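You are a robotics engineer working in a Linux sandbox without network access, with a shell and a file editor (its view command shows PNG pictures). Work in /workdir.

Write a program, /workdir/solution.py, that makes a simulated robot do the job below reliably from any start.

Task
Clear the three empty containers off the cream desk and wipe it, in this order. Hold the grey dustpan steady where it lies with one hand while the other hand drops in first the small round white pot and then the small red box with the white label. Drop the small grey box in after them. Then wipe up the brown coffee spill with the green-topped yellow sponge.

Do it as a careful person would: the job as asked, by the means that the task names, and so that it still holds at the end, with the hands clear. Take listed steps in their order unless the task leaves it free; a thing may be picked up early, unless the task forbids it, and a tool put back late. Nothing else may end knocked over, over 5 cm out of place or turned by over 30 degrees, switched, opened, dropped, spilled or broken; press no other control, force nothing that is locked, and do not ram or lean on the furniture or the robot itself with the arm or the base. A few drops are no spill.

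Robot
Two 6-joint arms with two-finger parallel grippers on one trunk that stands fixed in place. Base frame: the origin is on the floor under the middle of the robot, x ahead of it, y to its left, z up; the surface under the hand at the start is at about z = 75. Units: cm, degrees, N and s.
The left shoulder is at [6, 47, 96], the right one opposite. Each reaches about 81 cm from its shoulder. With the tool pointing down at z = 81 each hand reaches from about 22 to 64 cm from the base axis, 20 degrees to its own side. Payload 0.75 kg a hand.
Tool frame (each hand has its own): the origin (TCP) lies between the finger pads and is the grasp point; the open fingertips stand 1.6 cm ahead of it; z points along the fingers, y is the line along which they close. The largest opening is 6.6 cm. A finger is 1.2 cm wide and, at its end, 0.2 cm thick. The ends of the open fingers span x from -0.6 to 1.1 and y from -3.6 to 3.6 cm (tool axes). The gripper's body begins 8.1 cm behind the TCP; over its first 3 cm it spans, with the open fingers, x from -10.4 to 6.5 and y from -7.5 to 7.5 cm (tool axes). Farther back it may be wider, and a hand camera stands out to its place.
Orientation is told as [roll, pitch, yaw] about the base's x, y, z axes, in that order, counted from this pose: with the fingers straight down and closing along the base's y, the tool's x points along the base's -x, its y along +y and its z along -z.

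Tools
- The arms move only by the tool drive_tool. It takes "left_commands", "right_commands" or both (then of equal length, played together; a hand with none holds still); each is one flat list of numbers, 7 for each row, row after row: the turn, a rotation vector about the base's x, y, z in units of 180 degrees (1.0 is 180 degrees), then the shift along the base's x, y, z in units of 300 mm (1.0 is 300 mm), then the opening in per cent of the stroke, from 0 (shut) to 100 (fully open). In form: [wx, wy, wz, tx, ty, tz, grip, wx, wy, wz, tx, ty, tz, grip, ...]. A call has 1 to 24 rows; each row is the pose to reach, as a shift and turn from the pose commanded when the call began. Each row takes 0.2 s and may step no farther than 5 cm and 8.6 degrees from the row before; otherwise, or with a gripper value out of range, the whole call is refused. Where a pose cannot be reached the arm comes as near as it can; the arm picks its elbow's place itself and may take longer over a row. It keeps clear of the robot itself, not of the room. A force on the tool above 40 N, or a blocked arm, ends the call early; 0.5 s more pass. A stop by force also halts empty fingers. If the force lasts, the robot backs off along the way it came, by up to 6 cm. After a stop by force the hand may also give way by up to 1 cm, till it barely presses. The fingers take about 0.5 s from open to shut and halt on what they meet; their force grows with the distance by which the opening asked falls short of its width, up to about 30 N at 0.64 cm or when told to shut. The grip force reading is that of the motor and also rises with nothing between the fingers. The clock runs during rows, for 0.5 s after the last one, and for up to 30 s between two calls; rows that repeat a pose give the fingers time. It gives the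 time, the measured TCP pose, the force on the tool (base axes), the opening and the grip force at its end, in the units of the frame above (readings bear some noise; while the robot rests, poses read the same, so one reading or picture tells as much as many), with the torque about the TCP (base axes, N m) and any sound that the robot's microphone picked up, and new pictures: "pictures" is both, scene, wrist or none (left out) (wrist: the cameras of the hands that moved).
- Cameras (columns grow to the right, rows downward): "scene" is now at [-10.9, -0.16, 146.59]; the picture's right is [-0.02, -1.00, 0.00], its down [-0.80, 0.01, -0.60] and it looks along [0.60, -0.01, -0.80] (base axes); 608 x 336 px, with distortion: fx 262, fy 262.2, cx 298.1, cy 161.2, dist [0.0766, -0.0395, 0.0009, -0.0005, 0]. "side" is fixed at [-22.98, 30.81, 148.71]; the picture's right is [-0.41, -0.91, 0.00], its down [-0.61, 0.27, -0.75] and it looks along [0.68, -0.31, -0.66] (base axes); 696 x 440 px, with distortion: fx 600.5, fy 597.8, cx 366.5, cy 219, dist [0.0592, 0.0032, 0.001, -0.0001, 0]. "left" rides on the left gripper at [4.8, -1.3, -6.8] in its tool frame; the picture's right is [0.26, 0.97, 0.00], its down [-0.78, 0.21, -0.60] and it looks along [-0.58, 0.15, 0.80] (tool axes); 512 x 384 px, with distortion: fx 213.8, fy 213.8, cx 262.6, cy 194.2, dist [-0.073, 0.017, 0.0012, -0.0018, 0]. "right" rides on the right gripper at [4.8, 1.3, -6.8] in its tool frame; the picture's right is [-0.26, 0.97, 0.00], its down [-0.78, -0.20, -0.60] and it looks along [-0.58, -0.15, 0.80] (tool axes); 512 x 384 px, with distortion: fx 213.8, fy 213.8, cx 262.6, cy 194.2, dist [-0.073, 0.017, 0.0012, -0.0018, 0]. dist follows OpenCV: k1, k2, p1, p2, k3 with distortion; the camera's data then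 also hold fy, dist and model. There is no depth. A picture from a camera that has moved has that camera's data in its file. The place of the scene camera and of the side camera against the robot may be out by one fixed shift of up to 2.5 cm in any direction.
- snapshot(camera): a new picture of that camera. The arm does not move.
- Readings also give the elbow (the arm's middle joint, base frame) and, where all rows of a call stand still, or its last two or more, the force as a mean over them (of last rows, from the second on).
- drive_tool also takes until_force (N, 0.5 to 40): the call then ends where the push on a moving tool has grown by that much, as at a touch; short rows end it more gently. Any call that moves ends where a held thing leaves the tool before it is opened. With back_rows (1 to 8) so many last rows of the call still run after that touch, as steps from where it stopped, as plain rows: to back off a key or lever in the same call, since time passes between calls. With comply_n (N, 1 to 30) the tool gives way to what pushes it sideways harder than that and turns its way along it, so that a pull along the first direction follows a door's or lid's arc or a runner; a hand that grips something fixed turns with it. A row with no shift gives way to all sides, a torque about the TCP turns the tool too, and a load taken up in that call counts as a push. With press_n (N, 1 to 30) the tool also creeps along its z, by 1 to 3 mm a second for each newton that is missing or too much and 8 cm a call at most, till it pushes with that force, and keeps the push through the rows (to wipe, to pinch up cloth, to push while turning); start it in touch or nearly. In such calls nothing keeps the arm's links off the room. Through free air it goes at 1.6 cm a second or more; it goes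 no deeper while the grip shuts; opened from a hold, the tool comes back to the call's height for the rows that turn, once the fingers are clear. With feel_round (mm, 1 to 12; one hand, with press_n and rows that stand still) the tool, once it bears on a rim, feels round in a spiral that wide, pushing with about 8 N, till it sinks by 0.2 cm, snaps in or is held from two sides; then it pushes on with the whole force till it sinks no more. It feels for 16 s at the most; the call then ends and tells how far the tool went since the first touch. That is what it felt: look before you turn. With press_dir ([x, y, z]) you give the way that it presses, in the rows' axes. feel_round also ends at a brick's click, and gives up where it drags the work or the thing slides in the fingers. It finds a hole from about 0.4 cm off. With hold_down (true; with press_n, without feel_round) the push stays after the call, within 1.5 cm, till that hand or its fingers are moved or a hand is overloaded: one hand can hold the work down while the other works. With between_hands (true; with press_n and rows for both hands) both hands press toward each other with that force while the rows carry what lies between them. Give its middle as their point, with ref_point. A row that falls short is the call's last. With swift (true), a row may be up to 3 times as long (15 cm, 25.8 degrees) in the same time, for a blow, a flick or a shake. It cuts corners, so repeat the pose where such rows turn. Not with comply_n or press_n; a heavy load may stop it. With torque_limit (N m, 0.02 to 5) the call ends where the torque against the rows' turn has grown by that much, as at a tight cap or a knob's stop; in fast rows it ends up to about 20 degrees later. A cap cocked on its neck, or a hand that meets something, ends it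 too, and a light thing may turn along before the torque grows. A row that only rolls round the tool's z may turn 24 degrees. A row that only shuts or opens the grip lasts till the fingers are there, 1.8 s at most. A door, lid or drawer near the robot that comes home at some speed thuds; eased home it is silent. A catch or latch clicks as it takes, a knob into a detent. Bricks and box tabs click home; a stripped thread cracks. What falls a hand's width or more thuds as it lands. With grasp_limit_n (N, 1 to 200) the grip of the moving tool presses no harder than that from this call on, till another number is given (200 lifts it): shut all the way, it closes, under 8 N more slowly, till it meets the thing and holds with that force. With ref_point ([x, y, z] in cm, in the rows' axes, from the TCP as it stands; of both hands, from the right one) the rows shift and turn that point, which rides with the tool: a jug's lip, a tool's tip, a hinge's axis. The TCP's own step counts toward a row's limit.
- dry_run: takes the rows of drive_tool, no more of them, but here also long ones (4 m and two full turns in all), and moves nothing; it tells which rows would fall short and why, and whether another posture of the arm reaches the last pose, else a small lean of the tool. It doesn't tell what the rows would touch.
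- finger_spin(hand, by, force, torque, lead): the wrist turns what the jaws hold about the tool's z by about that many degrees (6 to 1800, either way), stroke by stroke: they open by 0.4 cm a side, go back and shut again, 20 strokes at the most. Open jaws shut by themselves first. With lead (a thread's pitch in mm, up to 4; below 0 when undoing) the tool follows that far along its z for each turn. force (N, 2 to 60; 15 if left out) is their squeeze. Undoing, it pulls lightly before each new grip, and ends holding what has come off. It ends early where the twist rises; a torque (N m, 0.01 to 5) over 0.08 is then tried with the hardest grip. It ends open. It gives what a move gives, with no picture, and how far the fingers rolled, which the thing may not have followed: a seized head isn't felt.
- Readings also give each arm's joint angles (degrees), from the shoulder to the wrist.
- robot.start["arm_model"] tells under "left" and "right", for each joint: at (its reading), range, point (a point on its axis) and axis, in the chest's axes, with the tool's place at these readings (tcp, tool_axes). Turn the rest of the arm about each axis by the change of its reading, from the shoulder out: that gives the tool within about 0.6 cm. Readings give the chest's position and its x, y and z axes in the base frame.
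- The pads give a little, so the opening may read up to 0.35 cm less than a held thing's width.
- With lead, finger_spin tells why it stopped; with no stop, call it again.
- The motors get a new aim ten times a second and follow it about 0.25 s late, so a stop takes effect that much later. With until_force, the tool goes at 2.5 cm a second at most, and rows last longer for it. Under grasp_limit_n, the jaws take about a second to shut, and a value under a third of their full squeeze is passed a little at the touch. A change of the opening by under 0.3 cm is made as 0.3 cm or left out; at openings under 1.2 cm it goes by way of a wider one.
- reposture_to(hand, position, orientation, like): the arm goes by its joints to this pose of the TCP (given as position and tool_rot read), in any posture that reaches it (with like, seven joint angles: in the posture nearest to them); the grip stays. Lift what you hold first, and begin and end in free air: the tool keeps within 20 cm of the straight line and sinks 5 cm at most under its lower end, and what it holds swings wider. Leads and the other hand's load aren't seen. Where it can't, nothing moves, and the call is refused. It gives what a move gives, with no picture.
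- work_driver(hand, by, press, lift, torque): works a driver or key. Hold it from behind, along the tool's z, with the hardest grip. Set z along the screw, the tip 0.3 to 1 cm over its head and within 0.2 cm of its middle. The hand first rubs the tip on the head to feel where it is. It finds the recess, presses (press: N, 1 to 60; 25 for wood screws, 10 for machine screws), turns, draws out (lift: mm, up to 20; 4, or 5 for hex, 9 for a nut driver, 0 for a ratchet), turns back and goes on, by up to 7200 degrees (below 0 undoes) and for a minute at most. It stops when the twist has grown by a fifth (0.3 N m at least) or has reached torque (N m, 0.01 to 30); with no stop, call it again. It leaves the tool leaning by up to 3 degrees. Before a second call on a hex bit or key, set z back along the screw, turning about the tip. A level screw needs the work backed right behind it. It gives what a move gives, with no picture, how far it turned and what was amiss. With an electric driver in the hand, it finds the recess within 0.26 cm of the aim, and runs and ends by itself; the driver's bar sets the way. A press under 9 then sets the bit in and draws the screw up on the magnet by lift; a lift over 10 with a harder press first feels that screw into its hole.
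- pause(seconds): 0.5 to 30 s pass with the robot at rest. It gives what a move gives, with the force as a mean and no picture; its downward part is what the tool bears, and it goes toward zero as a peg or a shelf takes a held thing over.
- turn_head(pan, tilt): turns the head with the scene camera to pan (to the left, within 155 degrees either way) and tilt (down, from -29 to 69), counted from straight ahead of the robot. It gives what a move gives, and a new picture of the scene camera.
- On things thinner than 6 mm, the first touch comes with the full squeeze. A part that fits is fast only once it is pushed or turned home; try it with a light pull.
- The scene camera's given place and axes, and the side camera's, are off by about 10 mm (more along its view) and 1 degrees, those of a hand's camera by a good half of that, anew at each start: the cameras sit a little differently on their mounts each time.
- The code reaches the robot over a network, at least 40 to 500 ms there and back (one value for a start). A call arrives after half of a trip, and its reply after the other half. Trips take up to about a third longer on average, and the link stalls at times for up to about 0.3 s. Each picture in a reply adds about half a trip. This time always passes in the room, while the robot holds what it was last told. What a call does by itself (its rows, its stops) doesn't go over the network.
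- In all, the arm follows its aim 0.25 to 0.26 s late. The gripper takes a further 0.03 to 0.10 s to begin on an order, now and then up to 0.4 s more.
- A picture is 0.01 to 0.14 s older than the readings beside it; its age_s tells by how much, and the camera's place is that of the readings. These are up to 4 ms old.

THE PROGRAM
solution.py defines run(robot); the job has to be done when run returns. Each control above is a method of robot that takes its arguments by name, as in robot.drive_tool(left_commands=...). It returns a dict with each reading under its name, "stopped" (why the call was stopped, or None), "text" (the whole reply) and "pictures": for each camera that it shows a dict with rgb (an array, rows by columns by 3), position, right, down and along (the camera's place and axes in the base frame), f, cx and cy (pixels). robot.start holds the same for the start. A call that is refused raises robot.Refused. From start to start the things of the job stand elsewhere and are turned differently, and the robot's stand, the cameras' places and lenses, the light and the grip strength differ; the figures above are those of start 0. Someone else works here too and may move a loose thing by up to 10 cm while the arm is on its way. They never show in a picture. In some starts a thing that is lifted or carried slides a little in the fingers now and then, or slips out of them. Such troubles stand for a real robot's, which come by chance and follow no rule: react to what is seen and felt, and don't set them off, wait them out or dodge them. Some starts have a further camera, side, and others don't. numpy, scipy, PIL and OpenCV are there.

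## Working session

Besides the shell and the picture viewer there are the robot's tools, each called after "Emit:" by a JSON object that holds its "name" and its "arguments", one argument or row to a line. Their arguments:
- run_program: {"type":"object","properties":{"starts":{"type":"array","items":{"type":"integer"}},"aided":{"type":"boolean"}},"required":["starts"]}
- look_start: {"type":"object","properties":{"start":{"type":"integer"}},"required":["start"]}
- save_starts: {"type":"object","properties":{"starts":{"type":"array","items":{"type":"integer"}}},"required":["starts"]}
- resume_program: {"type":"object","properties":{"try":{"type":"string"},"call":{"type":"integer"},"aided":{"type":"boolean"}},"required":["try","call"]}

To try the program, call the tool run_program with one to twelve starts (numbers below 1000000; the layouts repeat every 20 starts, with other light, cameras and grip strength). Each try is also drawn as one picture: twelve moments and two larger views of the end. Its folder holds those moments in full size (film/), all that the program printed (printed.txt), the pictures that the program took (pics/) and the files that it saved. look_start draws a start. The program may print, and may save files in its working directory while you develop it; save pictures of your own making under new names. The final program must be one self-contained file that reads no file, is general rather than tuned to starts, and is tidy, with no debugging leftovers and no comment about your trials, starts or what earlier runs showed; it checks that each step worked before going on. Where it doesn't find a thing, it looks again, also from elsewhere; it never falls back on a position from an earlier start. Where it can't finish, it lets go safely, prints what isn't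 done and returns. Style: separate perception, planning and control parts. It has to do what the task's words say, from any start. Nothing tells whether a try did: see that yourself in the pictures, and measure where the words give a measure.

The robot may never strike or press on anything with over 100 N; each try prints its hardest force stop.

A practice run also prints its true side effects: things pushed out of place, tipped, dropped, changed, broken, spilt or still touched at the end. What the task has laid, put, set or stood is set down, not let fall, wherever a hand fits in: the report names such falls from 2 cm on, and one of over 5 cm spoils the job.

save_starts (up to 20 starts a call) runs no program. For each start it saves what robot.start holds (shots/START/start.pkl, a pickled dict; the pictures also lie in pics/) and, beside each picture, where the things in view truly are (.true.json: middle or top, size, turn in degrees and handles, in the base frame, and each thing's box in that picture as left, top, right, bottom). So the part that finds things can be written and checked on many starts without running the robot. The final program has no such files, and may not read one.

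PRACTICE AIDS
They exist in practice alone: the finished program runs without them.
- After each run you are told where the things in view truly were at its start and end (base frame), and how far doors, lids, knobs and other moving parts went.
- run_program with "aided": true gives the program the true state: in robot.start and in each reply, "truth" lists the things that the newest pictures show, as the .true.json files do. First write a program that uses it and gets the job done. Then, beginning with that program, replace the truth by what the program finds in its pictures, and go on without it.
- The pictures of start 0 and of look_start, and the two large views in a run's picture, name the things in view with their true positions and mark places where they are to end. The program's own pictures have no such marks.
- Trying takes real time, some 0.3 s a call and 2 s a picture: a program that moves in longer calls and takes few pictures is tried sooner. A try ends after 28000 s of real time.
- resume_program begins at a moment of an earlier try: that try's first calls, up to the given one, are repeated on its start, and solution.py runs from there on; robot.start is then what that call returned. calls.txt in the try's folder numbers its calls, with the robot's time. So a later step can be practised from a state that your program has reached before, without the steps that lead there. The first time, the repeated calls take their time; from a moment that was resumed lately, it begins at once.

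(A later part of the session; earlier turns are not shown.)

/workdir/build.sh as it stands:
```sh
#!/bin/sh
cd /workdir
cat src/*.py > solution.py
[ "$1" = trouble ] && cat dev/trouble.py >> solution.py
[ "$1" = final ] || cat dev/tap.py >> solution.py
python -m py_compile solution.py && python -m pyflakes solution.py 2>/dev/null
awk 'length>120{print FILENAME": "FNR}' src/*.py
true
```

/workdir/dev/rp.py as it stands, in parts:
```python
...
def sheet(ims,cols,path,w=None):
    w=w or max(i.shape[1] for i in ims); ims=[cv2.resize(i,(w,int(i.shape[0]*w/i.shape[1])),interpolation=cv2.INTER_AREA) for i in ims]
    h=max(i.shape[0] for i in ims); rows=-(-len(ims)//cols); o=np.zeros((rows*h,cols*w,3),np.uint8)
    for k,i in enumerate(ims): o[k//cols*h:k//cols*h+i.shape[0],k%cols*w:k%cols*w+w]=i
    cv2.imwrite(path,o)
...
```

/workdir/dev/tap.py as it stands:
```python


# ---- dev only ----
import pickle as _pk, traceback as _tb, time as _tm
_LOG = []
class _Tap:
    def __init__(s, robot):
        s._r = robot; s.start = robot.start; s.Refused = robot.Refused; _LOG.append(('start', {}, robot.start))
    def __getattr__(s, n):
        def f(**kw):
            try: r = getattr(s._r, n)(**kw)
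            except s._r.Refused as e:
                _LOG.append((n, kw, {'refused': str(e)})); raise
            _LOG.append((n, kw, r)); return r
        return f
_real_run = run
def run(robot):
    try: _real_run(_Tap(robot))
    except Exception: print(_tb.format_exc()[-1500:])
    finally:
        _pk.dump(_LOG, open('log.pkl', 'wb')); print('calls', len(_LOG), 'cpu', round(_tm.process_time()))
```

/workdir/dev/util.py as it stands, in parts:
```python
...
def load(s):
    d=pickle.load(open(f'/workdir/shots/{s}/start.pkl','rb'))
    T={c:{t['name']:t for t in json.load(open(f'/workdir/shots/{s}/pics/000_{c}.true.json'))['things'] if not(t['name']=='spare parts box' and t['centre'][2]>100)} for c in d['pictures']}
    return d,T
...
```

View /workdir/view/a.png

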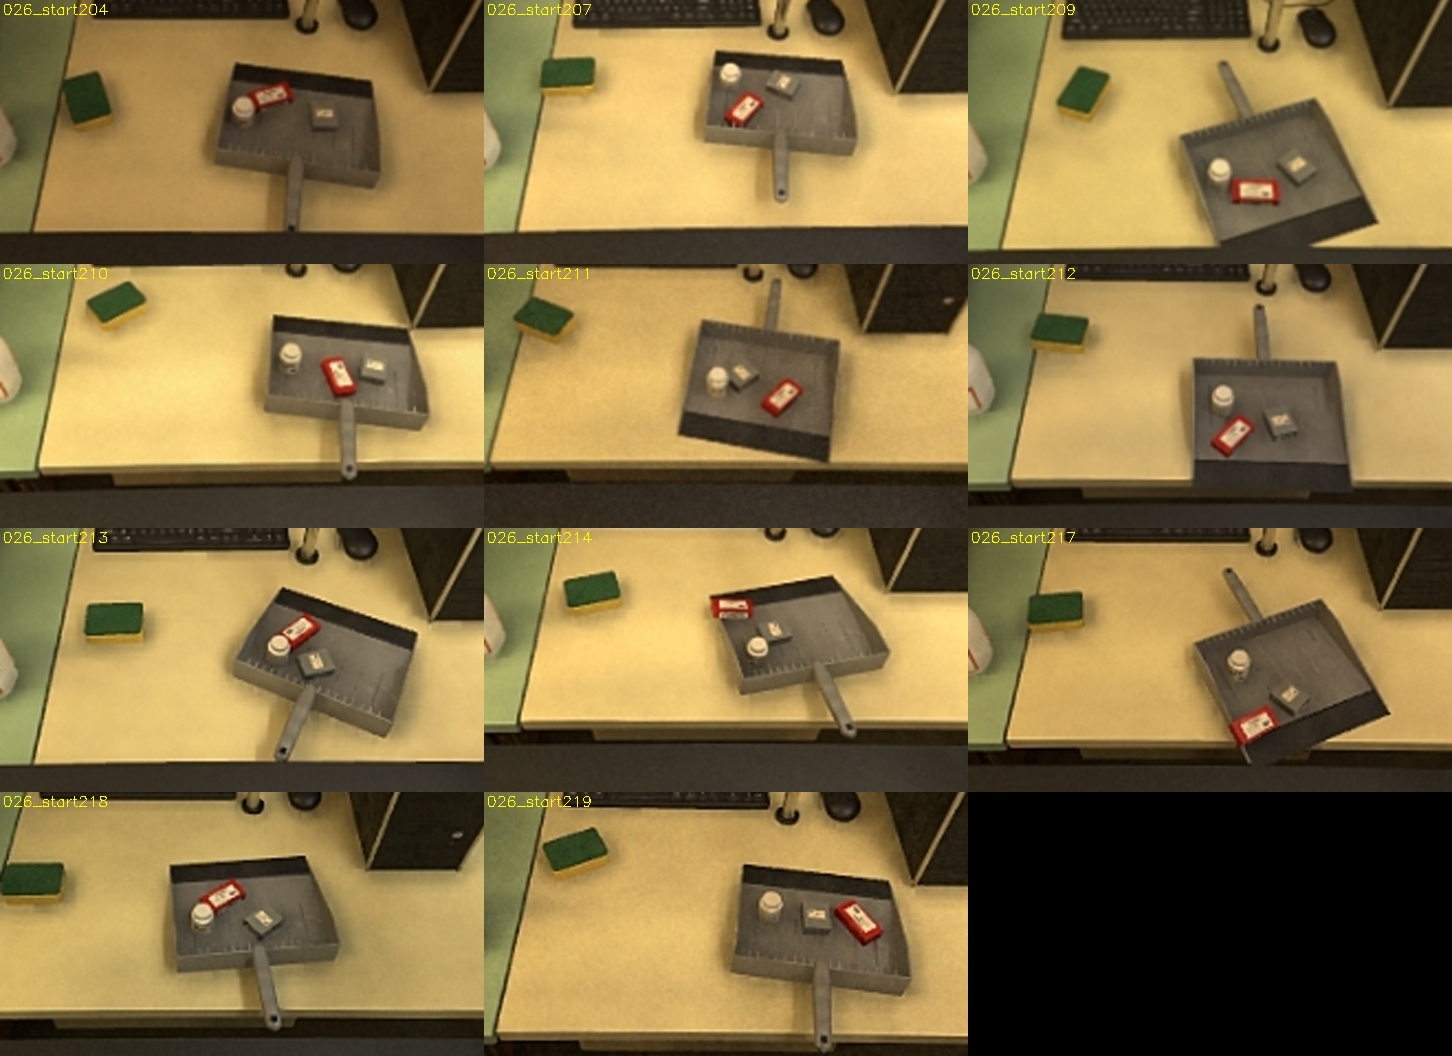

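```bash
cd /workdir; python - <<'E'
import cv2,glob,numpy as np,os,sys
sys.path.insert(0,'/workdir/dev'); from rp import sheet
ims=[]
for s,names in {214:'076_left 079_left 085_left 104_left 137_left 139_left',217:'107_left 110_left 116_left 136_left 142_scene 168_left'}.items():
    for n in names.split():
        im=cv2.imread(f'/workdir/runs/026_start{s}/pics/{n}.png')
        if 'scene' in n: im=cv2.resize(im[115:235,225:385],(512,384),interpolation=cv2.INTER_CUBIC)
        cv2.putText(im,f'{s} {n}',(2,18),0,.7,(0,255,255),2); ims.append(im)
sheet(ims,3,'/workdir/view/a.png',460)
E
sed -n '/^def container_grasps/,/^def handle_grasps/p;/^class Transfer/,/def sponge_plan/p' solution.py
```

```text
def container_grasps(shape, rng, count=3000):
    """Grips across a container's sides, with the fingertips just clear of the desk. Half are for tight places."""
    length, width, height = shape.size
    tilt, tight = rng.uniform(-12, 52, count), np.arange(count) % 2
    skew, lean, along, across = (now_and_then(rng, count, np.maximum(chance, 0.8 * tight) * bool(shape.period), most)
                                 for chance, most in ((0.4, 16), (0.2, 1.0), (0.4, 1.0), (0.15, 1.0)))
    quarter = rng.integers(4, size=count) if length < 5.3 else 2 * rng.integers(2, size=count)
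    yaw = 90.0 * quarter if shape.period else rng.uniform(0, 360, count)
    side, extent = np.where(quarter % 2, length, width), np.where(quarter % 2, width, length)
    narrow = (rng.random(count) < 0.3 + 0.3 * tight) & (side < 4.2)
    opening = np.where(narrow, np.minimum(side + FINGER_PLAY, FULL_OPENING), FULL_OPENING)
    along, across = along * (extent / 2 - 1.3).clip(0), across * (opening - 1.0 - side) / 2
    lean *= np.degrees(2 * min(height - 0.8, 1.6) / (opening + side))       # the higher fingertip must still catch

    def tool(yaw_turned, leaning, sideways, spread):
        R = turn("z", yaw_turned) @ turn("x", leaning) @ tool_axes(0, tilt)
        p = rotated(turn("z", yaw), columns(along, sideways, 0)) - R @ [0.25, 0, TIP_AHEAD - min(1.4, 0.45 * height)]
        lowest = (R[:, 2] @ (FINGERTIP * [1, 0, 1]).T).min(axis=1) - abs(R[:, 2, 1]) * spread / 2
        p[:, 2] = max(0.35, height - 4.0) - lowest
        return Pose(p, R)

    cost = (abs(skew) / 7 + abs(lean) / 5 + 0.7 * abs(along) + 2 * abs(across) + (side - 4.2).clip(0)
            + 1.2 * (opening < FULL_OPENING))
    return Grasp.entering(tool(yaw + skew, lean, across, opening), tool(yaw, 0 * lean, 0, 0), side, opening, cost)


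def handle_grasps():
class Transfer:
    """A way to get a container into the dustpan, or a stack of ways."""
    grasp: Grasp
    spot: Pose                          # the container as it is let go, in the dustpan's frame
    cost: np.ndarray

    def __getitem__(self, index):
        return Transfer(self.grasp[index], self.spot[index], self.cost[index])

    def __len__(self):
        return len(self.cost)

    def release(self, pan):
        return pan @ self.spot @ self.grasp.held.inverse()


@dataclass(frozen=True)
class Plan:
    """Which hand moves the next container and how; and how the other hand holds the dustpan."""
    picker: str
    transfer: Transfer
    hold: Grasp = None                  # None: the other hand stays as it is
    hold_late: bool = False             # there's room for the hold only once the container is lifted
    cost: float = 0.0


class Planner:
    """Chooses where to look from, how to grip, and where to let go."""

    def __init__(self, arms, calibration, world):
        self.arms, self.calibration, self.world = arms, calibration, world
        self.rng = np.random.default_rng(0)

    def space(self, side, other_tool=None, without=()):
        """The room for an arm, the other arm's tool being at a pose, with some things left out."""
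        world, solids = self.world, []
        if world.corner is not None:
            solids += [Solid.spanning(Pose.flat(*world.corner, 0), *spans, 1.5) for spans in FURNITURE.values()]
            if BOTTLE not in world.things:
                solids.append(Solid.spanning(Pose.flat(*world.corner, 0), *zip(*BOTTLE_AREA), (0, 24), 0.0))
        for name, thing in world.things.items():
            if name not in without:
                solids += solids_of(name, thing.shape, thing.pose)
            elif name == PAN:
                solids += solids_of(name, thing.shape, thing.pose)[:-1]
        other = None if other_tool is None else self.arms[OTHER[side]].spheres(other_tool, 4.0)
        return Space(self.arms[side], self.calibration, solids, other)

    def parking(self, side):
        """High up and drawn in, out of the head camera's way."""
        return self.arms[side].poses((19, -50, 113, 0, 0, 0) if side == "left" else (22, 32, 112, 0, 0, 0))

    @staticmethod
    def viewpoint(space, point, distance, twist=0.0):
        """A tool pose whose camera has a point in clear view, about `distance` ahead of the TCP."""
        yaw, tilt, angle, farther = np.array(list(itertools.product(
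            range(-60, 61, 15), (-12, 0, 15, 30, 45), (12, 20, 32), (0, 3, 6)))).T
        R = tool_axes(heading(point - space.arm.shoulder) + yaw, tilt)
        rays = rotated(turn("y", -angle), columns(0, 0, distance + farther + 7))
        tools = Pose(point - rotated(R, space.arm.camera[0, :3] + rays), R)
        costs = space.costs(Pose.stack([tools.shifted(-(TRAVEL_SAG + 2) * UP), tools]), FULL_OPENING)
        costs += ((yaw - twist) / 20) ** 2 + ((angle - 12) / 12) ** 2 + farther / 3
        return tools[costs.argmin()] if np.isfinite(costs.min()) else None

    @staticmethod
    def rated(space, thing, grasps, lift=CARRY_LIFT):
        """The possible ones among some grasps, with their full cost, the best first."""
        paths = thing.pose @ grasps.path
        stops = [paths[:, -1].shifted(lift * UP), *(paths[:, k] for k in range(paths.p.shape[1]))]
        costs = grasps.cost + space.costs(Pose.stack(stops), grasps.opening)
        return replace(grasps, cost=costs)[np.argsort(costs)[:np.isfinite(costs).sum()]]

    def transfers(self, side, other_tool, name, count=3000):
        """Good ways to get a container into the dustpan, each to another spot; the best first."""
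        thing, pan, rng = self.world.things[name], self.world.things[PAN].pose, self.rng
        space = self.space(side, other_tool, (name,))
        grasps = self.rated(space, thing, container_grasps(thing.shape, rng))
        if not len(grasps):
            return None
        many, rim, height = 12 * count, underside(thing.shape), thing.shape.size[2]
        chances = np.exp((grasps.cost[0] - grasps.cost) / 2)
        grasps = grasps[rng.choice(len(grasps), many, p=chances / chances.sum())]
        spots = rng.uniform((-2, -10.5, 0), (9.5, 10.5, 0), (many, 3))
        aim = heading(pan.outward(spots) - space.arm.shoulder) - pan.yaw + rng.normal(0, 28, many)
        extra_tilt = now_and_then(rng, many, 0.5, 32 if height < 2.5 else 8, -8)
        R = turn("ZYZ", columns(aim, -extra_tilt, -heading(-grasps.held.R[:, 0])))
        spots[:, 2] = 0.5 + now_and_then(rng, many, 0.5, 3, 0) - (R[:, 2] @ rim.T).min(axis=1)
        fall = spots[:, 2] + height / 2 * (R[:, 2, 2] - 1)
        costs = (grasps.cost + (1.0 if height < 2.5 else 2.0) * fall + 3 * (fall > 1.7)
                 + (spots[:, 0] - 6).clip(0) ** 2 / 5)
        ways = Transfer(grasps, Pose(spots + PAN_FLOOR * UP, R), costs)
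        ways = ways[np.flatnonzero((space.slack(ways.release(pan)) > 0) & (fall < 3.8))[:count]]
        if not len(ways):
            return None
        tools = ways.release(pan)
        costs = ways.cost + space.costs(Pose.stack([tools.shifted(lift * UP) for lift in (CARRY_LIFT, 3, 0)]),
                                        ways.grasp.width + FINGER_PLAY, ways.grasp.held.outward(rim))
        for other in map(self.world.things.get, self.world.cleared):
            costs += self._stacking(solids_of(other.name, other.shape, other.pose)[0], name, ways)
        order = np.argsort(costs)[:np.isfinite(costs).sum()]
        cells = np.c_[ways.spot.p[order, :2] / 1.5, ways.spot.p[order, 2] / 2, ways.spot.yaw[order] / 60].round()
        order = order[np.sort(np.unique(cells, axis=0, return_index=True)[1])[:90]]
        return replace(ways, cost=costs)[order] if len(order) else None

    def _stacking(self, solid, name, ways):
        """For each way, the cost of letting a container fall on a solid."""
        rims = (self.world.things[PAN].pose @ ways.spot).outward(underside(self.world.things[name].shape))
        rims[..., 2] = DESK_Z + 1.0
        return 12.0 * (solid.gaps(rims, np.full(rims.shape[1], 0.2)) < 0)

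    def _release_cover(self, side, name, ways, lift=0.0):
        tools = ways.release(self.world.things[PAN].pose).shifted(lift * UP)
        load = ways.grasp.held.outward(underside(self.world.things[name].shape))
        return self.space(side).cover(tools, ways.grasp.width + FINGER_PLAY, load)

    def _clashes(self, side, name, ways, later_name, later_ways):
        """For each spot of one container, the cost that it adds to each way of a later one."""
        cover = self._release_cover(side, later_name, later_ways)
        spots = self.world.things[PAN].pose @ ways.spot
        shape = self.world.things[name].shape
        solids = [solids_of(name, shape, Pose.flat(*p[:2], yaw, DESK_Z + PAN_FLOOR))[0]
                  for p, yaw in zip(spots.p, spots.yaw)]
        return np.array([crowding(solid.gaps(*cover)) + self._stacking(solid, later_name, later_ways)
                         for solid in solids])

    def _ways_with_room_for_last(self, picker, names):
        """Ways for the first containers, with the cost for each choice of their spots, all following."""
        ways = [self.transfers(picker, None, name) for name in names]
        if any(way is None for way in ways):
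            return None, None
        axes = [tuple(k for k in range(len(names)) if k != own) for own in range(len(names))]
        table = sum(np.expand_dims(way.cost, axis) for way, axis in zip(ways, axes))
        if len(names) == 2:
            table = table + self._clashes(picker, names[0], ways[0], names[1], ways[1])
        if GREY_BOX in self.world.unseen:
            return ways, table
        own, other = (self.transfers(side, None, GREY_BOX) for side in (picker, OTHER[picker]))
        last = np.full(table.shape, 40.0 if other is None else other.cost[0] + 2)
        if own is not None:
            clashes = sum(np.expand_dims(self._clashes(picker, name, way, GREY_BOX, own), axis)
                          for name, way, axis in zip(names, ways, axes))
            last = np.minimum(last, (own.cost + clashes).min(axis=-1))
        return ways, table + last

    def with_pan_held(self, names, holding=None):
        """The plan for the first of these containers, chosen so that the others can follow.

        `holding` is the side and tool pose of a hand that holds the dustpan already.
        """
        pan, plans = self.world.things[PAN], []
        for holder in SIDES if holding is None else holding[:1]:
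            picker = OTHER[holder]
            holds = self.rated(self.space(holder, None, (PAN,)), pan, handle_grasps())[:80]
            ways, table = self._ways_with_room_for_last(picker, names) if len(holds) else (None, None)
            if ways is None:
                continue
            releasing = [[self._release_cover(picker, name, way, lift) for lift in (0, CARRY_LIFT)]
                         for name, way in zip(names, ways)]
            picking = [[self.arms[picker].spheres(self.world.things[name].pose @ way.grasp.path[:, k], FULL_OPENING)
                        for k in (0, -1)] for name, way in zip(names, ways)]
            for hold in holds if holding is None else [None]:
                tool = holding[1] if hold is None else pan.pose @ hold.path[-1]
                cover = self.arms[holder].spheres(tool, 3.0)
                for late in (False, True) if holding is None else (False,):
                    total = table + (0.0 if hold is None else hold.cost + 25 * late)
                    for k in range(len(names)):
                        covers = releasing[k] + ([] if late else picking[k])
                        gaps = np.min([sphere_gaps(*c, *cover) for c in covers], axis=0) - ARMS_APART
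                        if late and k == 0:
                            hover = self.arms[holder].spheres(pan.pose @ hold.path[0], FULL_OPENING)
                            gaps = np.minimum(gaps, sphere_gaps(*releasing[0][1], *hover) - ARMS_APART)
                        total = total + crowding(gaps, 4.0).reshape(-1, *[1] * (len(names) - 1 - k))
                    best = np.unravel_index(total.argmin(), total.shape)
                    if np.isfinite(total[best]):
                        plans.append(Plan(picker, ways[0][best[0]], hold, late, total[best]))
        return min(plans, key=lambda plan: plan.cost, default=None)

    def with_either_hand(self, name):
        ways = {side: self.transfers(side, self.parking(OTHER[side]), name) for side in SIDES}
        plans = [Plan(side, way[0], cost=way.cost[0]) for side, way in ways.items() if way is not None]
        return min(plans, key=lambda plan: plan.cost, default=None)

    def sponge_plan(self):
```

View /workdir/view/a.png

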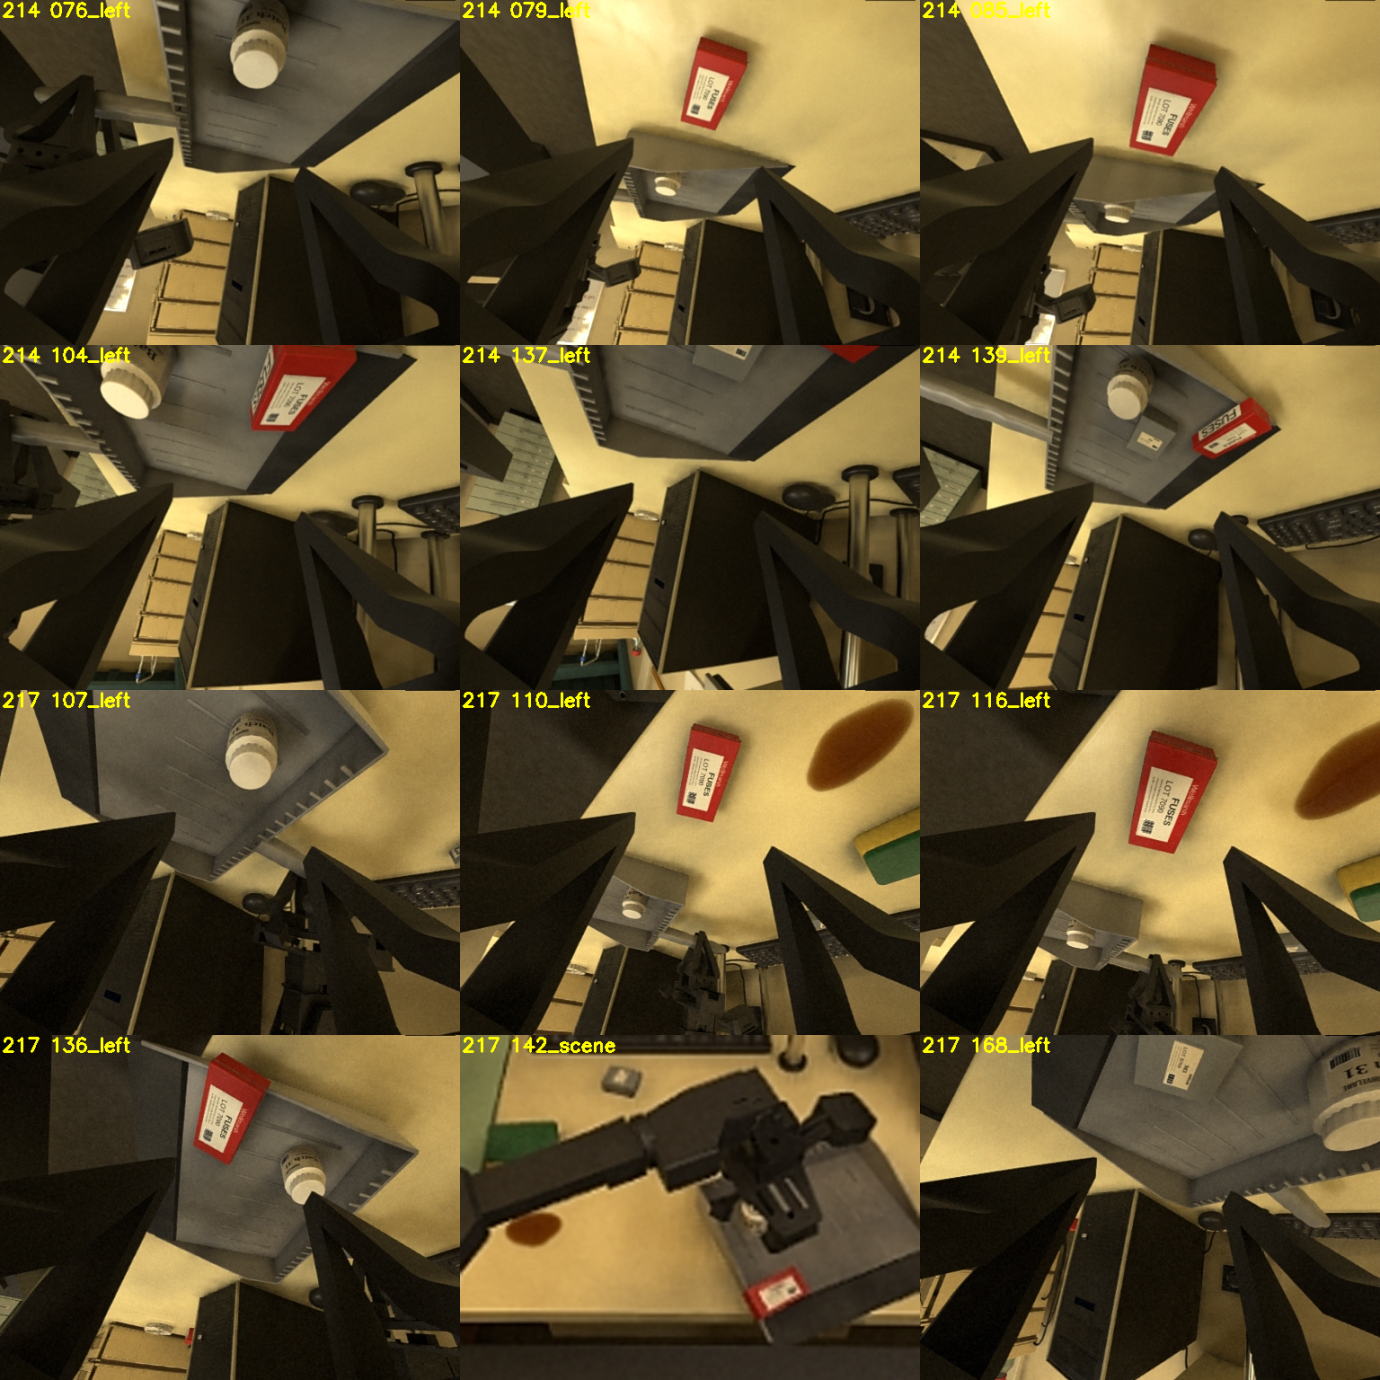

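```bash
cd /workdir; grep -n "^PAN_\|^HANDLE\|^FINGER_PLAY\|^CARRY" solution.py; sed -n '/^def solids_of/,/^class Space/p' solution.py; sed -n '/    def gaps(self, tools/,/def _way_through/p' solution.py; sed -n '/^def crowding/,/^@data/p' solution.py; sed -n '/    def search_pan/,/def find_unseen/p' solution.py; cat dev/t_plan.py; sed -n 40,66p runs/026_start217/calls.txt | tr '\n' ';'; python - <<'E'
import cv2,glob,numpy as np,os,sys,json
sys.path.insert(0,'/workdir/dev'); from rp import sheet
ims=[]
for n in '042_scene 051_left 057_left 069_scene 070_scene 072_scene 074_left 082_left 087_left'.split():
    im=cv2.imread(f'/workdir/runs/026_start217/pics/{n}.png')
    if 'scene' in n: im=cv2.resize(im[115:235,225:385],(512,384),interpolation=cv2.INTER_CUBIC)
    cv2.putText(im,f'{n}',(2,18),0,.7,(0,255,255),2); ims.append(im)
sheet(ims,3,'/workdir/view/a.png',420)
E
```

```text
340:PAN_BACK, PAN_LIP, PAN_FLOOR_END, PAN_HALF_WIDTH = -4.3, 17.15, 12.9, 12.25
341:PAN_WALL_HEIGHT, PAN_WALL_KINK, PAN_FLOOR = 4.7, 1.0, 0.3
342:PAN_BODY = both_sides((PAN_BACK, PAN_HALF_WIDTH, 0), (PAN_BACK, PAN_HALF_WIDTH, PAN_WALL_HEIGHT),
344:PAN_HANDLE = both_sides((-4.3, 1.1, 4.0), (-4.3, 0.6, 4.9), (-4.3, 0.6, 3.1), (-16.3, 1.05, 5.45),
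1095:CARRY_LIFT, SPONGE_LIFT = 9.0, 3.5
1097:FINGER_PLAY = 1.5                       # a thing's width plus this is the least useful opening
def solids_of(name, shape, frame):
    length, width, height = shape.size
    if name == BOTTLE:
        return [Solid.spanning(frame, (0, 0), (0, 0), zs, 1.0, radius)
                for zs, radius in (((0, 12), 3.75), ((12, 18), 2.8), ((18, 24), 4.2))]
    if name == PAN:
        slope = np.degrees(np.arctan2(PAN_WALL_HEIGHT, PAN_LIP - PAN_WALL_KINK))
        taper = frame @ Pose(np.array([PAN_WALL_KINK, 0, PAN_WALL_HEIGHT]), turn("y", slope))
        walls = [Solid.spanning(frame, (PAN_BACK, PAN_BACK + 1.3), (-PAN_HALF_WIDTH, PAN_HALF_WIDTH),
                                (0, PAN_WALL_HEIGHT), 0.4)]
        for sign in (1, -1):
            ys = (sign * (PAN_HALF_WIDTH - 0.3), sign * PAN_HALF_WIDTH)
            walls += [Solid.spanning(frame, (PAN_BACK, PAN_WALL_KINK), ys, (0, PAN_WALL_HEIGHT), 0.4),
                      Solid.spanning(taper, (0, 16.8), ys, (-5, 0), 0.4)]
        return walls + [Solid.spanning(frame, (-PAN_LIP, PAN_BACK), (-1.1, 1.1), (3.1, 6.3), 0.3)]
    if not shape.period:
        return [Solid.spanning(frame, (0, 0), (0, 0), (0, height), 0.3, width / 2)]
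    return [Solid.spanning(frame, (-length / 2, length / 2), (-width / 2, width / 2), (0, height), 0.3)]


def underside(shape):
    """Points round the rim of a shape's bottom."""
    length, width, _ = shape.size
    if not shape.period:
        return rings((width / 2, 0))[::2]
    xs, ys = (np.linspace(-side / 2, side / 2, int(side / 1.8) + 2) for side in (length, width))
    return np.array([(x, y, 0) for x in xs for y in ys if x in xs[[0, -1]] or y in ys[[0, -1]]])


class Space:
    def gaps(self, tools, opening, load=None):
        """For each pose, the room (cm) that is left: in reach, over the desk, to each obstacle."""
        read = self.calibration.as_read(self.arm.side, tools)
        guarded, guarded_radii = self.arm.spheres(read, opening, self.arm.GUARDED_FINGER)
        centres, radii = self.cover(tools, opening, load)
        palm = slice(12, len(guarded_radii) - 2 * len(self.arm.GUARDED_FINGER))
        table = np.minimum(ROBOT_TABLE.gaps(centres[:, 12:], radii[12:]),
                           ROBOT_TABLE.gaps(guarded[:, 12:], guarded_radii[12:]))
        gaps = [self.arm.slack(read), (centres[:, palm, 2] - radii[palm]).min(axis=1) - DESK_Z - 0.7, 2 * table]
        gaps += [solid.gaps(centres, radii) for solid in self.solids]
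        if self.other_arm is not None:
            gaps.append(sphere_gaps(centres, radii, *self.other_arm) - ARMS_APART)
        return np.stack(gaps, axis=1)

    def costs(self, paths, opening, load=None):
        """For a stack of paths: how cramped and awkward each is; infinite where it can't be taken."""
        costs = np.full(len(paths), np.inf)
        reached = self.slack(paths[:, -1]) > 0
        if reached.any():
            paths, opening = paths[reached], np.broadcast_to(opening, len(reached))[reached]
            load = load[reached] if np.ndim(load) == 3 else load
            gaps = np.min([self.gaps(paths[:, k], opening, load) for k in range(paths.p.shape[1])], axis=0)
            costs[reached] = crowding(gaps).sum(axis=1) + self.arm.strain(paths[:, -1])
        return costs

    def _way_through(self, corners, opening, load):
def crowding(gaps, comfortable=2.0):
    """A cost that grows as a gap closes, and is infinite once it has."""
    return np.where(gaps > 0, 3.0 * (1 - gaps / comfortable).clip(0) ** 2, np.inf)


@dataclass(frozen=True)
    def search_pan(self, view, name):
        """Look for a container on the dustpan's floor, first where it came down; true if it lies there."""
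        pan, view = self.things[PAN].pose, self.masked(view, name, PAN)
        for other in map(self.things.get, self.cleared):
            other.hide_in(view, 0.6 * view.scale_at(other.middle))
        for middle, reach, least in ((self.things[name].pose.p, 4, 0.45), (pan.outward([4.0, 0.0, 0.0]), 15, 0.6)):
            found = find_in_pan(view, name, pan, middle[:2] - reach, middle[:2] + reach)
            if found and found.score > least and self.is_in_pan(found.pose.p):
                self.place(found)
                self.cleared.add(name)
                return True
        return False

    def search_desk(self, view, name):
        """Look for a thing on the desk, first near its last place."""
        view = self.masked(view, name)
        near = name in self.things and name != BOTTLE and self.search(view, name, self.things[name].pose.p, 13)
        return near or self.search(view, name)

    def lose(self, name, point):
        """Note that a thing has left the fingers over a point, to come to rest anyhow."""
        if name != PAN:
            self.things[name] = replace(self.things[name], pose=Pose.flat(*point[:2], 0.0))
            self.tumbled.add(name)
        self.unseen.add(name)

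    def widen_search(self, name):
        """Allow that a missing container may have tumbled, even into the dustpan."""
        self.tumbled.add(name)
        if name in CONTAINERS and self.things.keys() >= {name, PAN}:
            self.lose(name, self.things[PAN].pose.p)

    def find_unseen(self, *views):
import sys,time; sys.path.insert(0,'/workdir/dev')
from t_scene import *
for f in ('2_calib','3_world','4_plan'): exec(open(f'/workdir/src/{f}.py').read())
def setup(s):
    d,T=load(s); A=alltruth(T); o=offs(T)
    arms={h:ArmModel(h,d) for h in SIDES}; cal=Calibration({h:arms[h].shoulder for h in SIDES}); w=World()
    w.corner=o+[24.5,35.4]
    for n in NM: w.place(Sighting(n,SHAPES[n][0],truthpose(A[NM[n]]),None))
    w.place(Sighting(BOTTLE,SHAPES[BOTTLE][0],Pose.flat(*(o+[40.2,44]),0),None))
    w.spill=np.array([[*(o+[36.9,26.8]+[3*np.cos(a),3*np.sin(a)]),75] for a in np.arange(0,6.3,.3)])
    return w,Planner(arms,cal,w)
def desc(P,h,pose): return np.round(P.arms[h].coordinates(pose)[[0,3,4,5]]).astype(int)
def rl(r): return '!!!NOROUTE' if r is None else len(r)
def one(s):
    w,P=setup(s); holding=None; pan=w.things[PAN].pose; cur={h:P.parking(h) for h in SIDES}; out=f'{s}'
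    for i,n in enumerate(CONTAINERS):
        t0=time.time()
        if i==2: cur[OTHER[k]]=P.parking(OTHER[k])
        pl=P.with_pan_held(CONTAINERS[i:2],holding) if i<2 else P.with_either_hand(n)
        if pl is None and holding and i<2: out+=' regrip'; pl=P.with_pan_held(CONTAINERS[i:2])
        if pl is None: out+=f'\n   {n} !!!NO WAY'; continue
        k=pl.picker; h=OTHER[k]
        if i==2 and k!=k0: cur[h]=P.parking(h)
        k0=k
        if pl.hold is not None:
            ht=pan@pl.hold.path[-1]; holding=(h,ht)
            out+=f' hold {h} {desc(P,h,ht)} x{pl.hold.path[-1].p[0]:.0f} c{pl.hold.cost:.1f} total {pl.cost:.0f} {"LATE" if pl.hold_late else ""} r{rl(P.space(h,P.parking(k)).route(P.parking(h),pan@pl.hold.path[0],6.6))}'
            cur[h]=P.parking(h) if pl.hold_late else ht
        g=pl.transfer.grasp; th=w.things[n]; path=th.pose@g.path; rel=pl.transfer.release(pan)
        r1=P.space(k,cur[h]).route(cur[k],path[0],6.6); r2=P.space(k,cur[h],(n,)).route(path[-1].shifted(9*UP),rel.shifted(9*UP),4,g.held.outward(underside(th.shape)))
        pp=pan@pl.transfer.spot; cur[k]=rel.shifted(9*UP)
        out+=f'\n   {n[:3]} {k[0]} c{g.cost:.1f}+{pl.transfer.cost-g.cost:.1f} {desc(P,k,path[-1])} op{g.opening:.1f} -> {desc(P,k,rel)} {pl.transfer.spot.p.round(1)} {rl(r1)} {rl(r2)} t{time.time()-t0:.0f}'
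        w.place(replace(th,pose=Pose.flat(*pp.p[:2],pp.yaw,75.3))); w.cleared.add(n)
        if pl.hold_late: holding=None
    hh,g=P.sponge_plan() or (None,None)
    if g is None: return out+' !!!NO SPONGE'
    sp=w.things[SPONGE]; path=sp.pose@g.path
    L=P.strokes(P.space(hh,P.parking(OTHER[hh]),(SPONGE,)),g.held,w.spill,74.6)
    r2=P.space(hh,P.parking(OTHER[hh]),(SPONGE,)).route(path[-1].shifted(SPONGE_LIFT*UP),L[0].shifted(SPONGE_LIFT*UP),2,g.held.outward(underside(sp.shape)))
    return out+f" | spo {hh} c{g.cost:.1f} {desc(P,hh,path[-1])} {rl(P.space(hh,P.parking(OTHER[hh])).route(cur[hh],path[0],6.6))} n{len(L)} {rl(r2)} z{r2 and round(r2.p[:,2].max()-path[-1].p[2],1)}"
if __name__=='__main__':
    from multiprocessing import Pool
    with Pool(2) as p:
        for o in p.imap(one,[int(a) for a in sys.argv[1:]] or sorted(int(x) for x in os.listdir('shots'))): print(o)
40 79.1 s drive_tool;41 83.1 s drive_tool;42 83.4 s snapshot;43 84.6 s drive_tool;44 85.6 s drive_tool;45 86.6 s drive_tool;46 87.5 s drive_tool;47 87.8 s snapshot;48 89.2 s drive_tool;49 90.2 s drive_tool;50 91.2 s drive_tool;51 92.2 s drive_tool;52 95.2 s drive_tool;53 98.2 s drive_tool;54 100.0 s drive_tool;55 101.4 s drive_tool;56 101.7 s snapshot;57 102.4 s snapshot;58 106.5 s drive_tool;59 106.8 s snapshot;60 110.6 s drive_tool;61 110.8 s snapshot;62 114.0 s drive_tool;63 114.3 s snapshot;64 119.3 s drive_tool;65 119.6 s snapshot;66 124.0 s drive_tool;
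```

View /workdir/view/a.png

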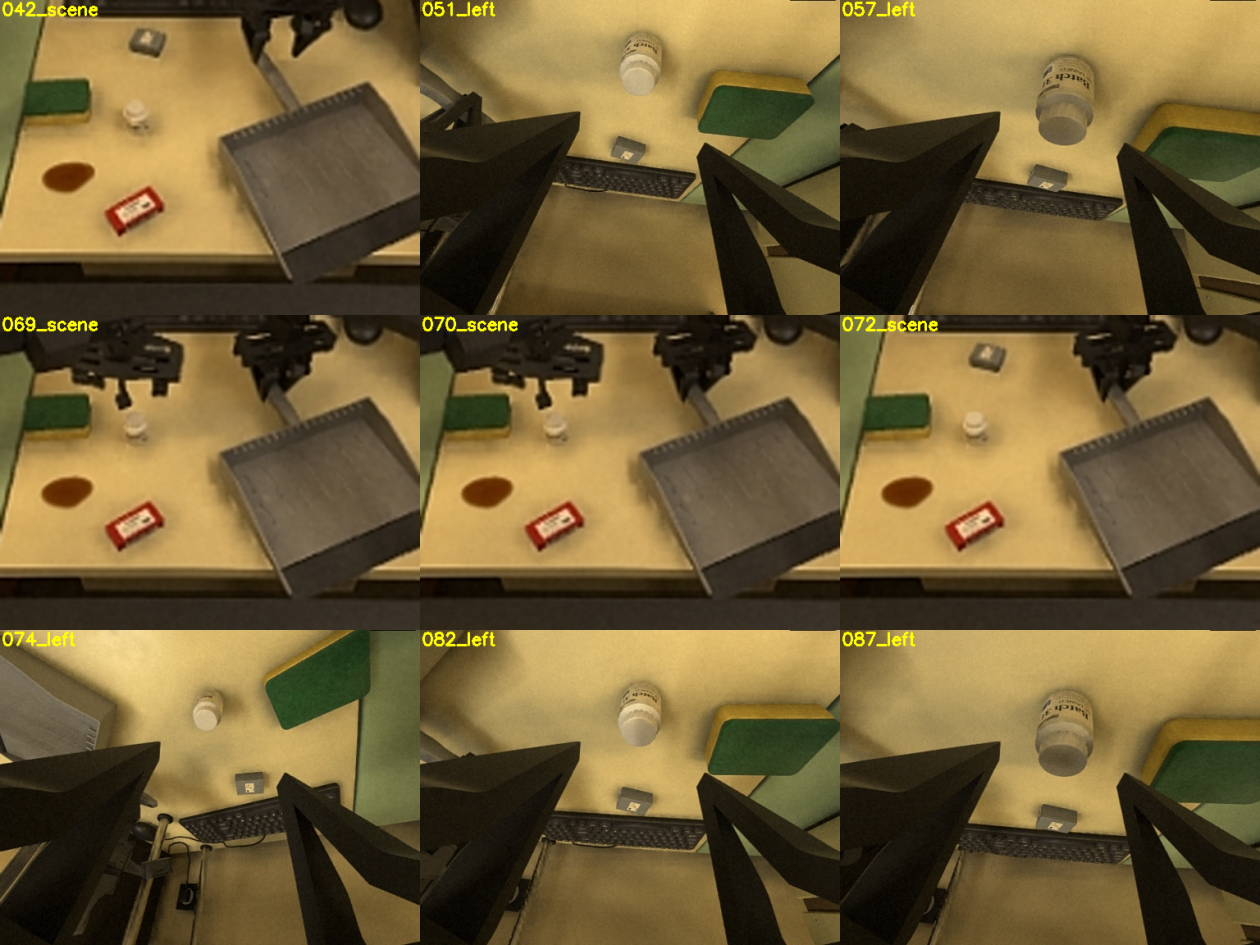

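```bash
cd /workdir; export OMP_NUM_THREADS=1 OPENBLAS_NUM_THREADS=1; cp solution.py /tmp/final_v2.py; ls shots | tr '\n' ' '; nproc; sed -i 's/{pl.transfer.spot.p.round(1)} {rl(r1)}/{pl.transfer.spot.p.round(1)} W{12.25-abs(Pose.flat(*pl.transfer.spot.p[:2],pl.transfer.spot.yaw).outward(underside(th.shape))[:,1]).max():.1f} {rl(r1)}/' dev/t_plan.py; time python dev/t_plan.py > /tmp/plan_old.txt 2>&1; grep -c . /tmp/plan_old.txt; grep -o "W[-0-9.]*" /tmp/plan_old.txt | tr -d W | sort -n | head -24 | tr '\n' ' '; grep -c '!!!' /tmp/plan_old.txt; head -8 /tmp/plan_old.txt
```

```text
0 1 10 11 12 13 14 15 16 17 18 19 3 4 5 6 7 8 9 1
76
1.2 1.2 1.3 1.5 1.7 1.8 1.9 1.9 2.0 2.1 2.1 2.1 2.2 2.2 2.3 2.4 2.6 2.6 2.6 2.8 2.9 3.0 3.0 3.0 0
0 hold right [ 38 -33  15   0] x-11 c0.3 total 15  r11
   whi l c0.4+3.0 [ 54 -13  11   0] op6.6 -> [ 60 -15  13   0] [8.8 8.3 0.9] W2.3 15 10 t6
   red l c1.1+2.7 [ 40 -54  27   0] op6.6 -> [ 65 -20  27   0] [4.3 2.7 1.7] W5.8 10 11 t2
   gre l c1.5+5.8 [59 34 24  0] op6.6 -> [71 10 42  0] [ 6.1 -3.9  1.4] W5.6 14 14 t1 | spo left c1.3 [ 44 -14   0   0] 15 n72 7 z3.5
1 hold right [28 -3 14 26] x-11 c1.8 total 24  r11
   whi l c1.3+4.4 [64 -9 20  0] op6.6 -> [64 15 20  0] [2.2 8.5 0.8] W2.1 19 15 t4
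   red l c0.5+3.8 [ 45 -46  13   0] op6.6 -> [ 63 -22  31   0] [7.9 6.5 1.9] W1.9 14 8 t2
   gre l c3.8+4.4 [68 -7 29  0] op6.6 -> [70 10 43  0] [ 7.3 -1.2  1.9] W8.7 15 14 t1 | spo left c0.4 [ 53 -40   0   0] 17 n72 10 z3.5
real	1m34.598s
user	2m52.838s
sys	0m3.450s
```

```bash
cd /workdir; python - <<'E'
import json,numpy as np
def tool(f):
    p=json.load(open(f)); C=np.array([p['right'],p['down'],p['along']]).T
    M=np.array([[0.26,0.97,0],[-0.78,0.21,-0.60],[-0.58,0.15,0.80]]).T
    R=C@np.linalg.inv(M); return np.array(p['position'])-R@[4.8,-1.3,-6.8],R
def inpan(p,pan): a=np.radians(pan[2]); d=np.array(p[:2])-pan[:2]; return np.array([d[0]*np.cos(a)+d[1]*np.sin(a),-d[0]*np.sin(a)+d[1]*np.cos(a)]).round(1)
for s,pics,pan0,pan1,things in ((214,{'pot':'076','near':'085','red':'104','grey':'137'},(37,-21,9),(36.9,-20.6,12),{'pot':(36.4,-12.4),'red':(46.2,-8.9),'grey':(41.5,-15.9),'near':(36.8,.2)}),(217,{'pot':'107','near':'116','red':'136','grey':'168'},(41.5,-17,-155),(41.3,-16.6,-157),{'pot':(37.3,-11.1),'red':(26.9,-12.7),'grey':(32.2,-18.8),'near':(31.1,7.1)})):
    for n,k in pics.items():
        p,R=tool(f'runs/026_start{s}/pics/{k}_left.json'); z=R[:,2]
        print(s,n,'tcp',p.round(1),'in pan',inpan(p,np.array(pan0)),'tilt',round(np.degrees(np.arccos(-z[2]))),'head',round(np.degrees(np.arctan2(-R[1,0],-R[0,0]))),'| thing',things[n],inpan(things[n],np.array(pan1)))
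E
sed -n 60,100p runs/026_start214/calls.txt | tr '\n' ';'
```

```text
214 pot tcp [ 36.6 -12.9  86.6] in pan [0.9 8. ] tilt 31 head -83 | thing (36.4, -12.4) [1.2 8.1]
214 near tcp [36.2  1.2 80.8] in pan [ 2.7 22. ] tilt 25 head -87 | thing (36.8, 0.2) [ 4.2 20.4]
214 red tcp [43.1 -9.5 85.9] in pan [ 7.9 10.4] tilt 38 head -80 | thing (46.2, -8.9) [11.5  9.5]
214 grey tcp [ 41.  -15.9  88.6] in pan [4.7 4.5] tilt 42 head -74 | thing (41.5, -15.9) [5.5 3.6]
217 pot tcp [ 37.2 -11.2  87.4] in pan [ 1.5 -7.1] tilt 24 head -46 | thing (37.3, -11.1) [ 1.5 -6.6]
217 near tcp [30.8  7.5 81.6] in pan [ -0.7 -26.7] tilt 14 head -53 | thing (31.1, 7.1) [  0.1 -25.8]
217 red tcp [ 30.6 -10.9  86.7] in pan [  7.3 -10.1] tilt 11 head -65 | thing (26.9, -12.7) [11.7 -9.2]
217 grey tcp [ 32.4 -18.7  85.8] in pan [ 8.9 -2.3] tilt 38 head -43 | thing (32.2, -18.8) [ 9.2 -1.5]
60 96.0 s drive_tool;61 97.8 s drive_tool;62 99.2 s drive_tool;63 99.4 s snapshot;64 99.7 s snapshot;65 103.6 s drive_tool;66 103.7 s snapshot;67 104.8 s drive_tool;68 105.6 s drive_tool;69 106.5 s drive_tool;70 107.3 s drive_tool;71 107.4 s snapshot;72 108.5 s drive_tool;73 109.3 s drive_tool;74 110.2 s drive_tool;75 111.2 s drive_tool;76 114.0 s drive_tool;77 115.9 s drive_tool;78 117.7 s drive_tool;79 118.8 s drive_tool;80 119.6 s drive_tool;81 120.4 s drive_tool;82 121.3 s drive_tool;83 122.3 s drive_tool;84 123.8 s drive_tool;85 125.6 s drive_tool;86 127.1 s drive_tool;87 127.2 s snapshot;88 129.1 s drive_tool;89 131.0 s drive_tool;90 132.4 s drive_tool;91 135.1 s drive_tool;92 135.2 s snapshot;93 139.5 s drive_tool;94 139.6 s snapshot;95 140.7 s drive_tool;96 141.5 s drive_tool;97 142.4 s drive_tool;98 143.4 s drive_tool;99 143.6 s snapshot;100 144.6 s drive_tool;
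```

```bash
cd /workdir; git status 2>/dev/null | head -2; ./build.sh; md5sum solution.py; grep -A3 "^14 \|^17 " /tmp/plan_old.txt
```

```text
e6e5eb35eefcadeadaa18231bf74afeb  solution.py
14 hold left [ 73 -89  -9  41] x-12 c12.1 total 28  r22
   whi r c1.3+2.2 [68 -2 33  0] op6.6 -> [45 35 25  0] [ 6.5 -4.9  1. ] W5.7 19 11 t6
   red r c0.4+0.6 [57 39  1  0] op6.6 -> [ 46 -12   1   0] [4.7 3.5 0.8] W5.9 12 12 t2
   gre l c9.2+8.0 [64 69 33 -9] op6.6 -> [ 68 -10  33   0] [4.8 8.6 0.8] W1.2 19 17 t1 | spo left c0.7 [50  7  0  0] 11 n66 7 z3.5
--
17 hold right [ 58 -12   0  12] x-12 c0.6 total 22  r16
   whi l c0.7+3.6 [56 51 19  0] op6.6 -> [65  4 19  0] [ 8.4 -8.8  0.8] W1.8 16 11 t3
   red l c0.0+6.5 [47  2 14  0] op6.6 -> [66 25 32  0] [ 1.4 -6.1  1.9] W2.2 9 9 t1
   gre l c3.5+5.9 [69 19 38  0] op6.6 -> [69 -4 38  0] [ 8.1 -3.4  1.9] W6.6 12 14 t1 | spo left c2.3 [52 85  0  0] 20 n70 18 z3.5
```

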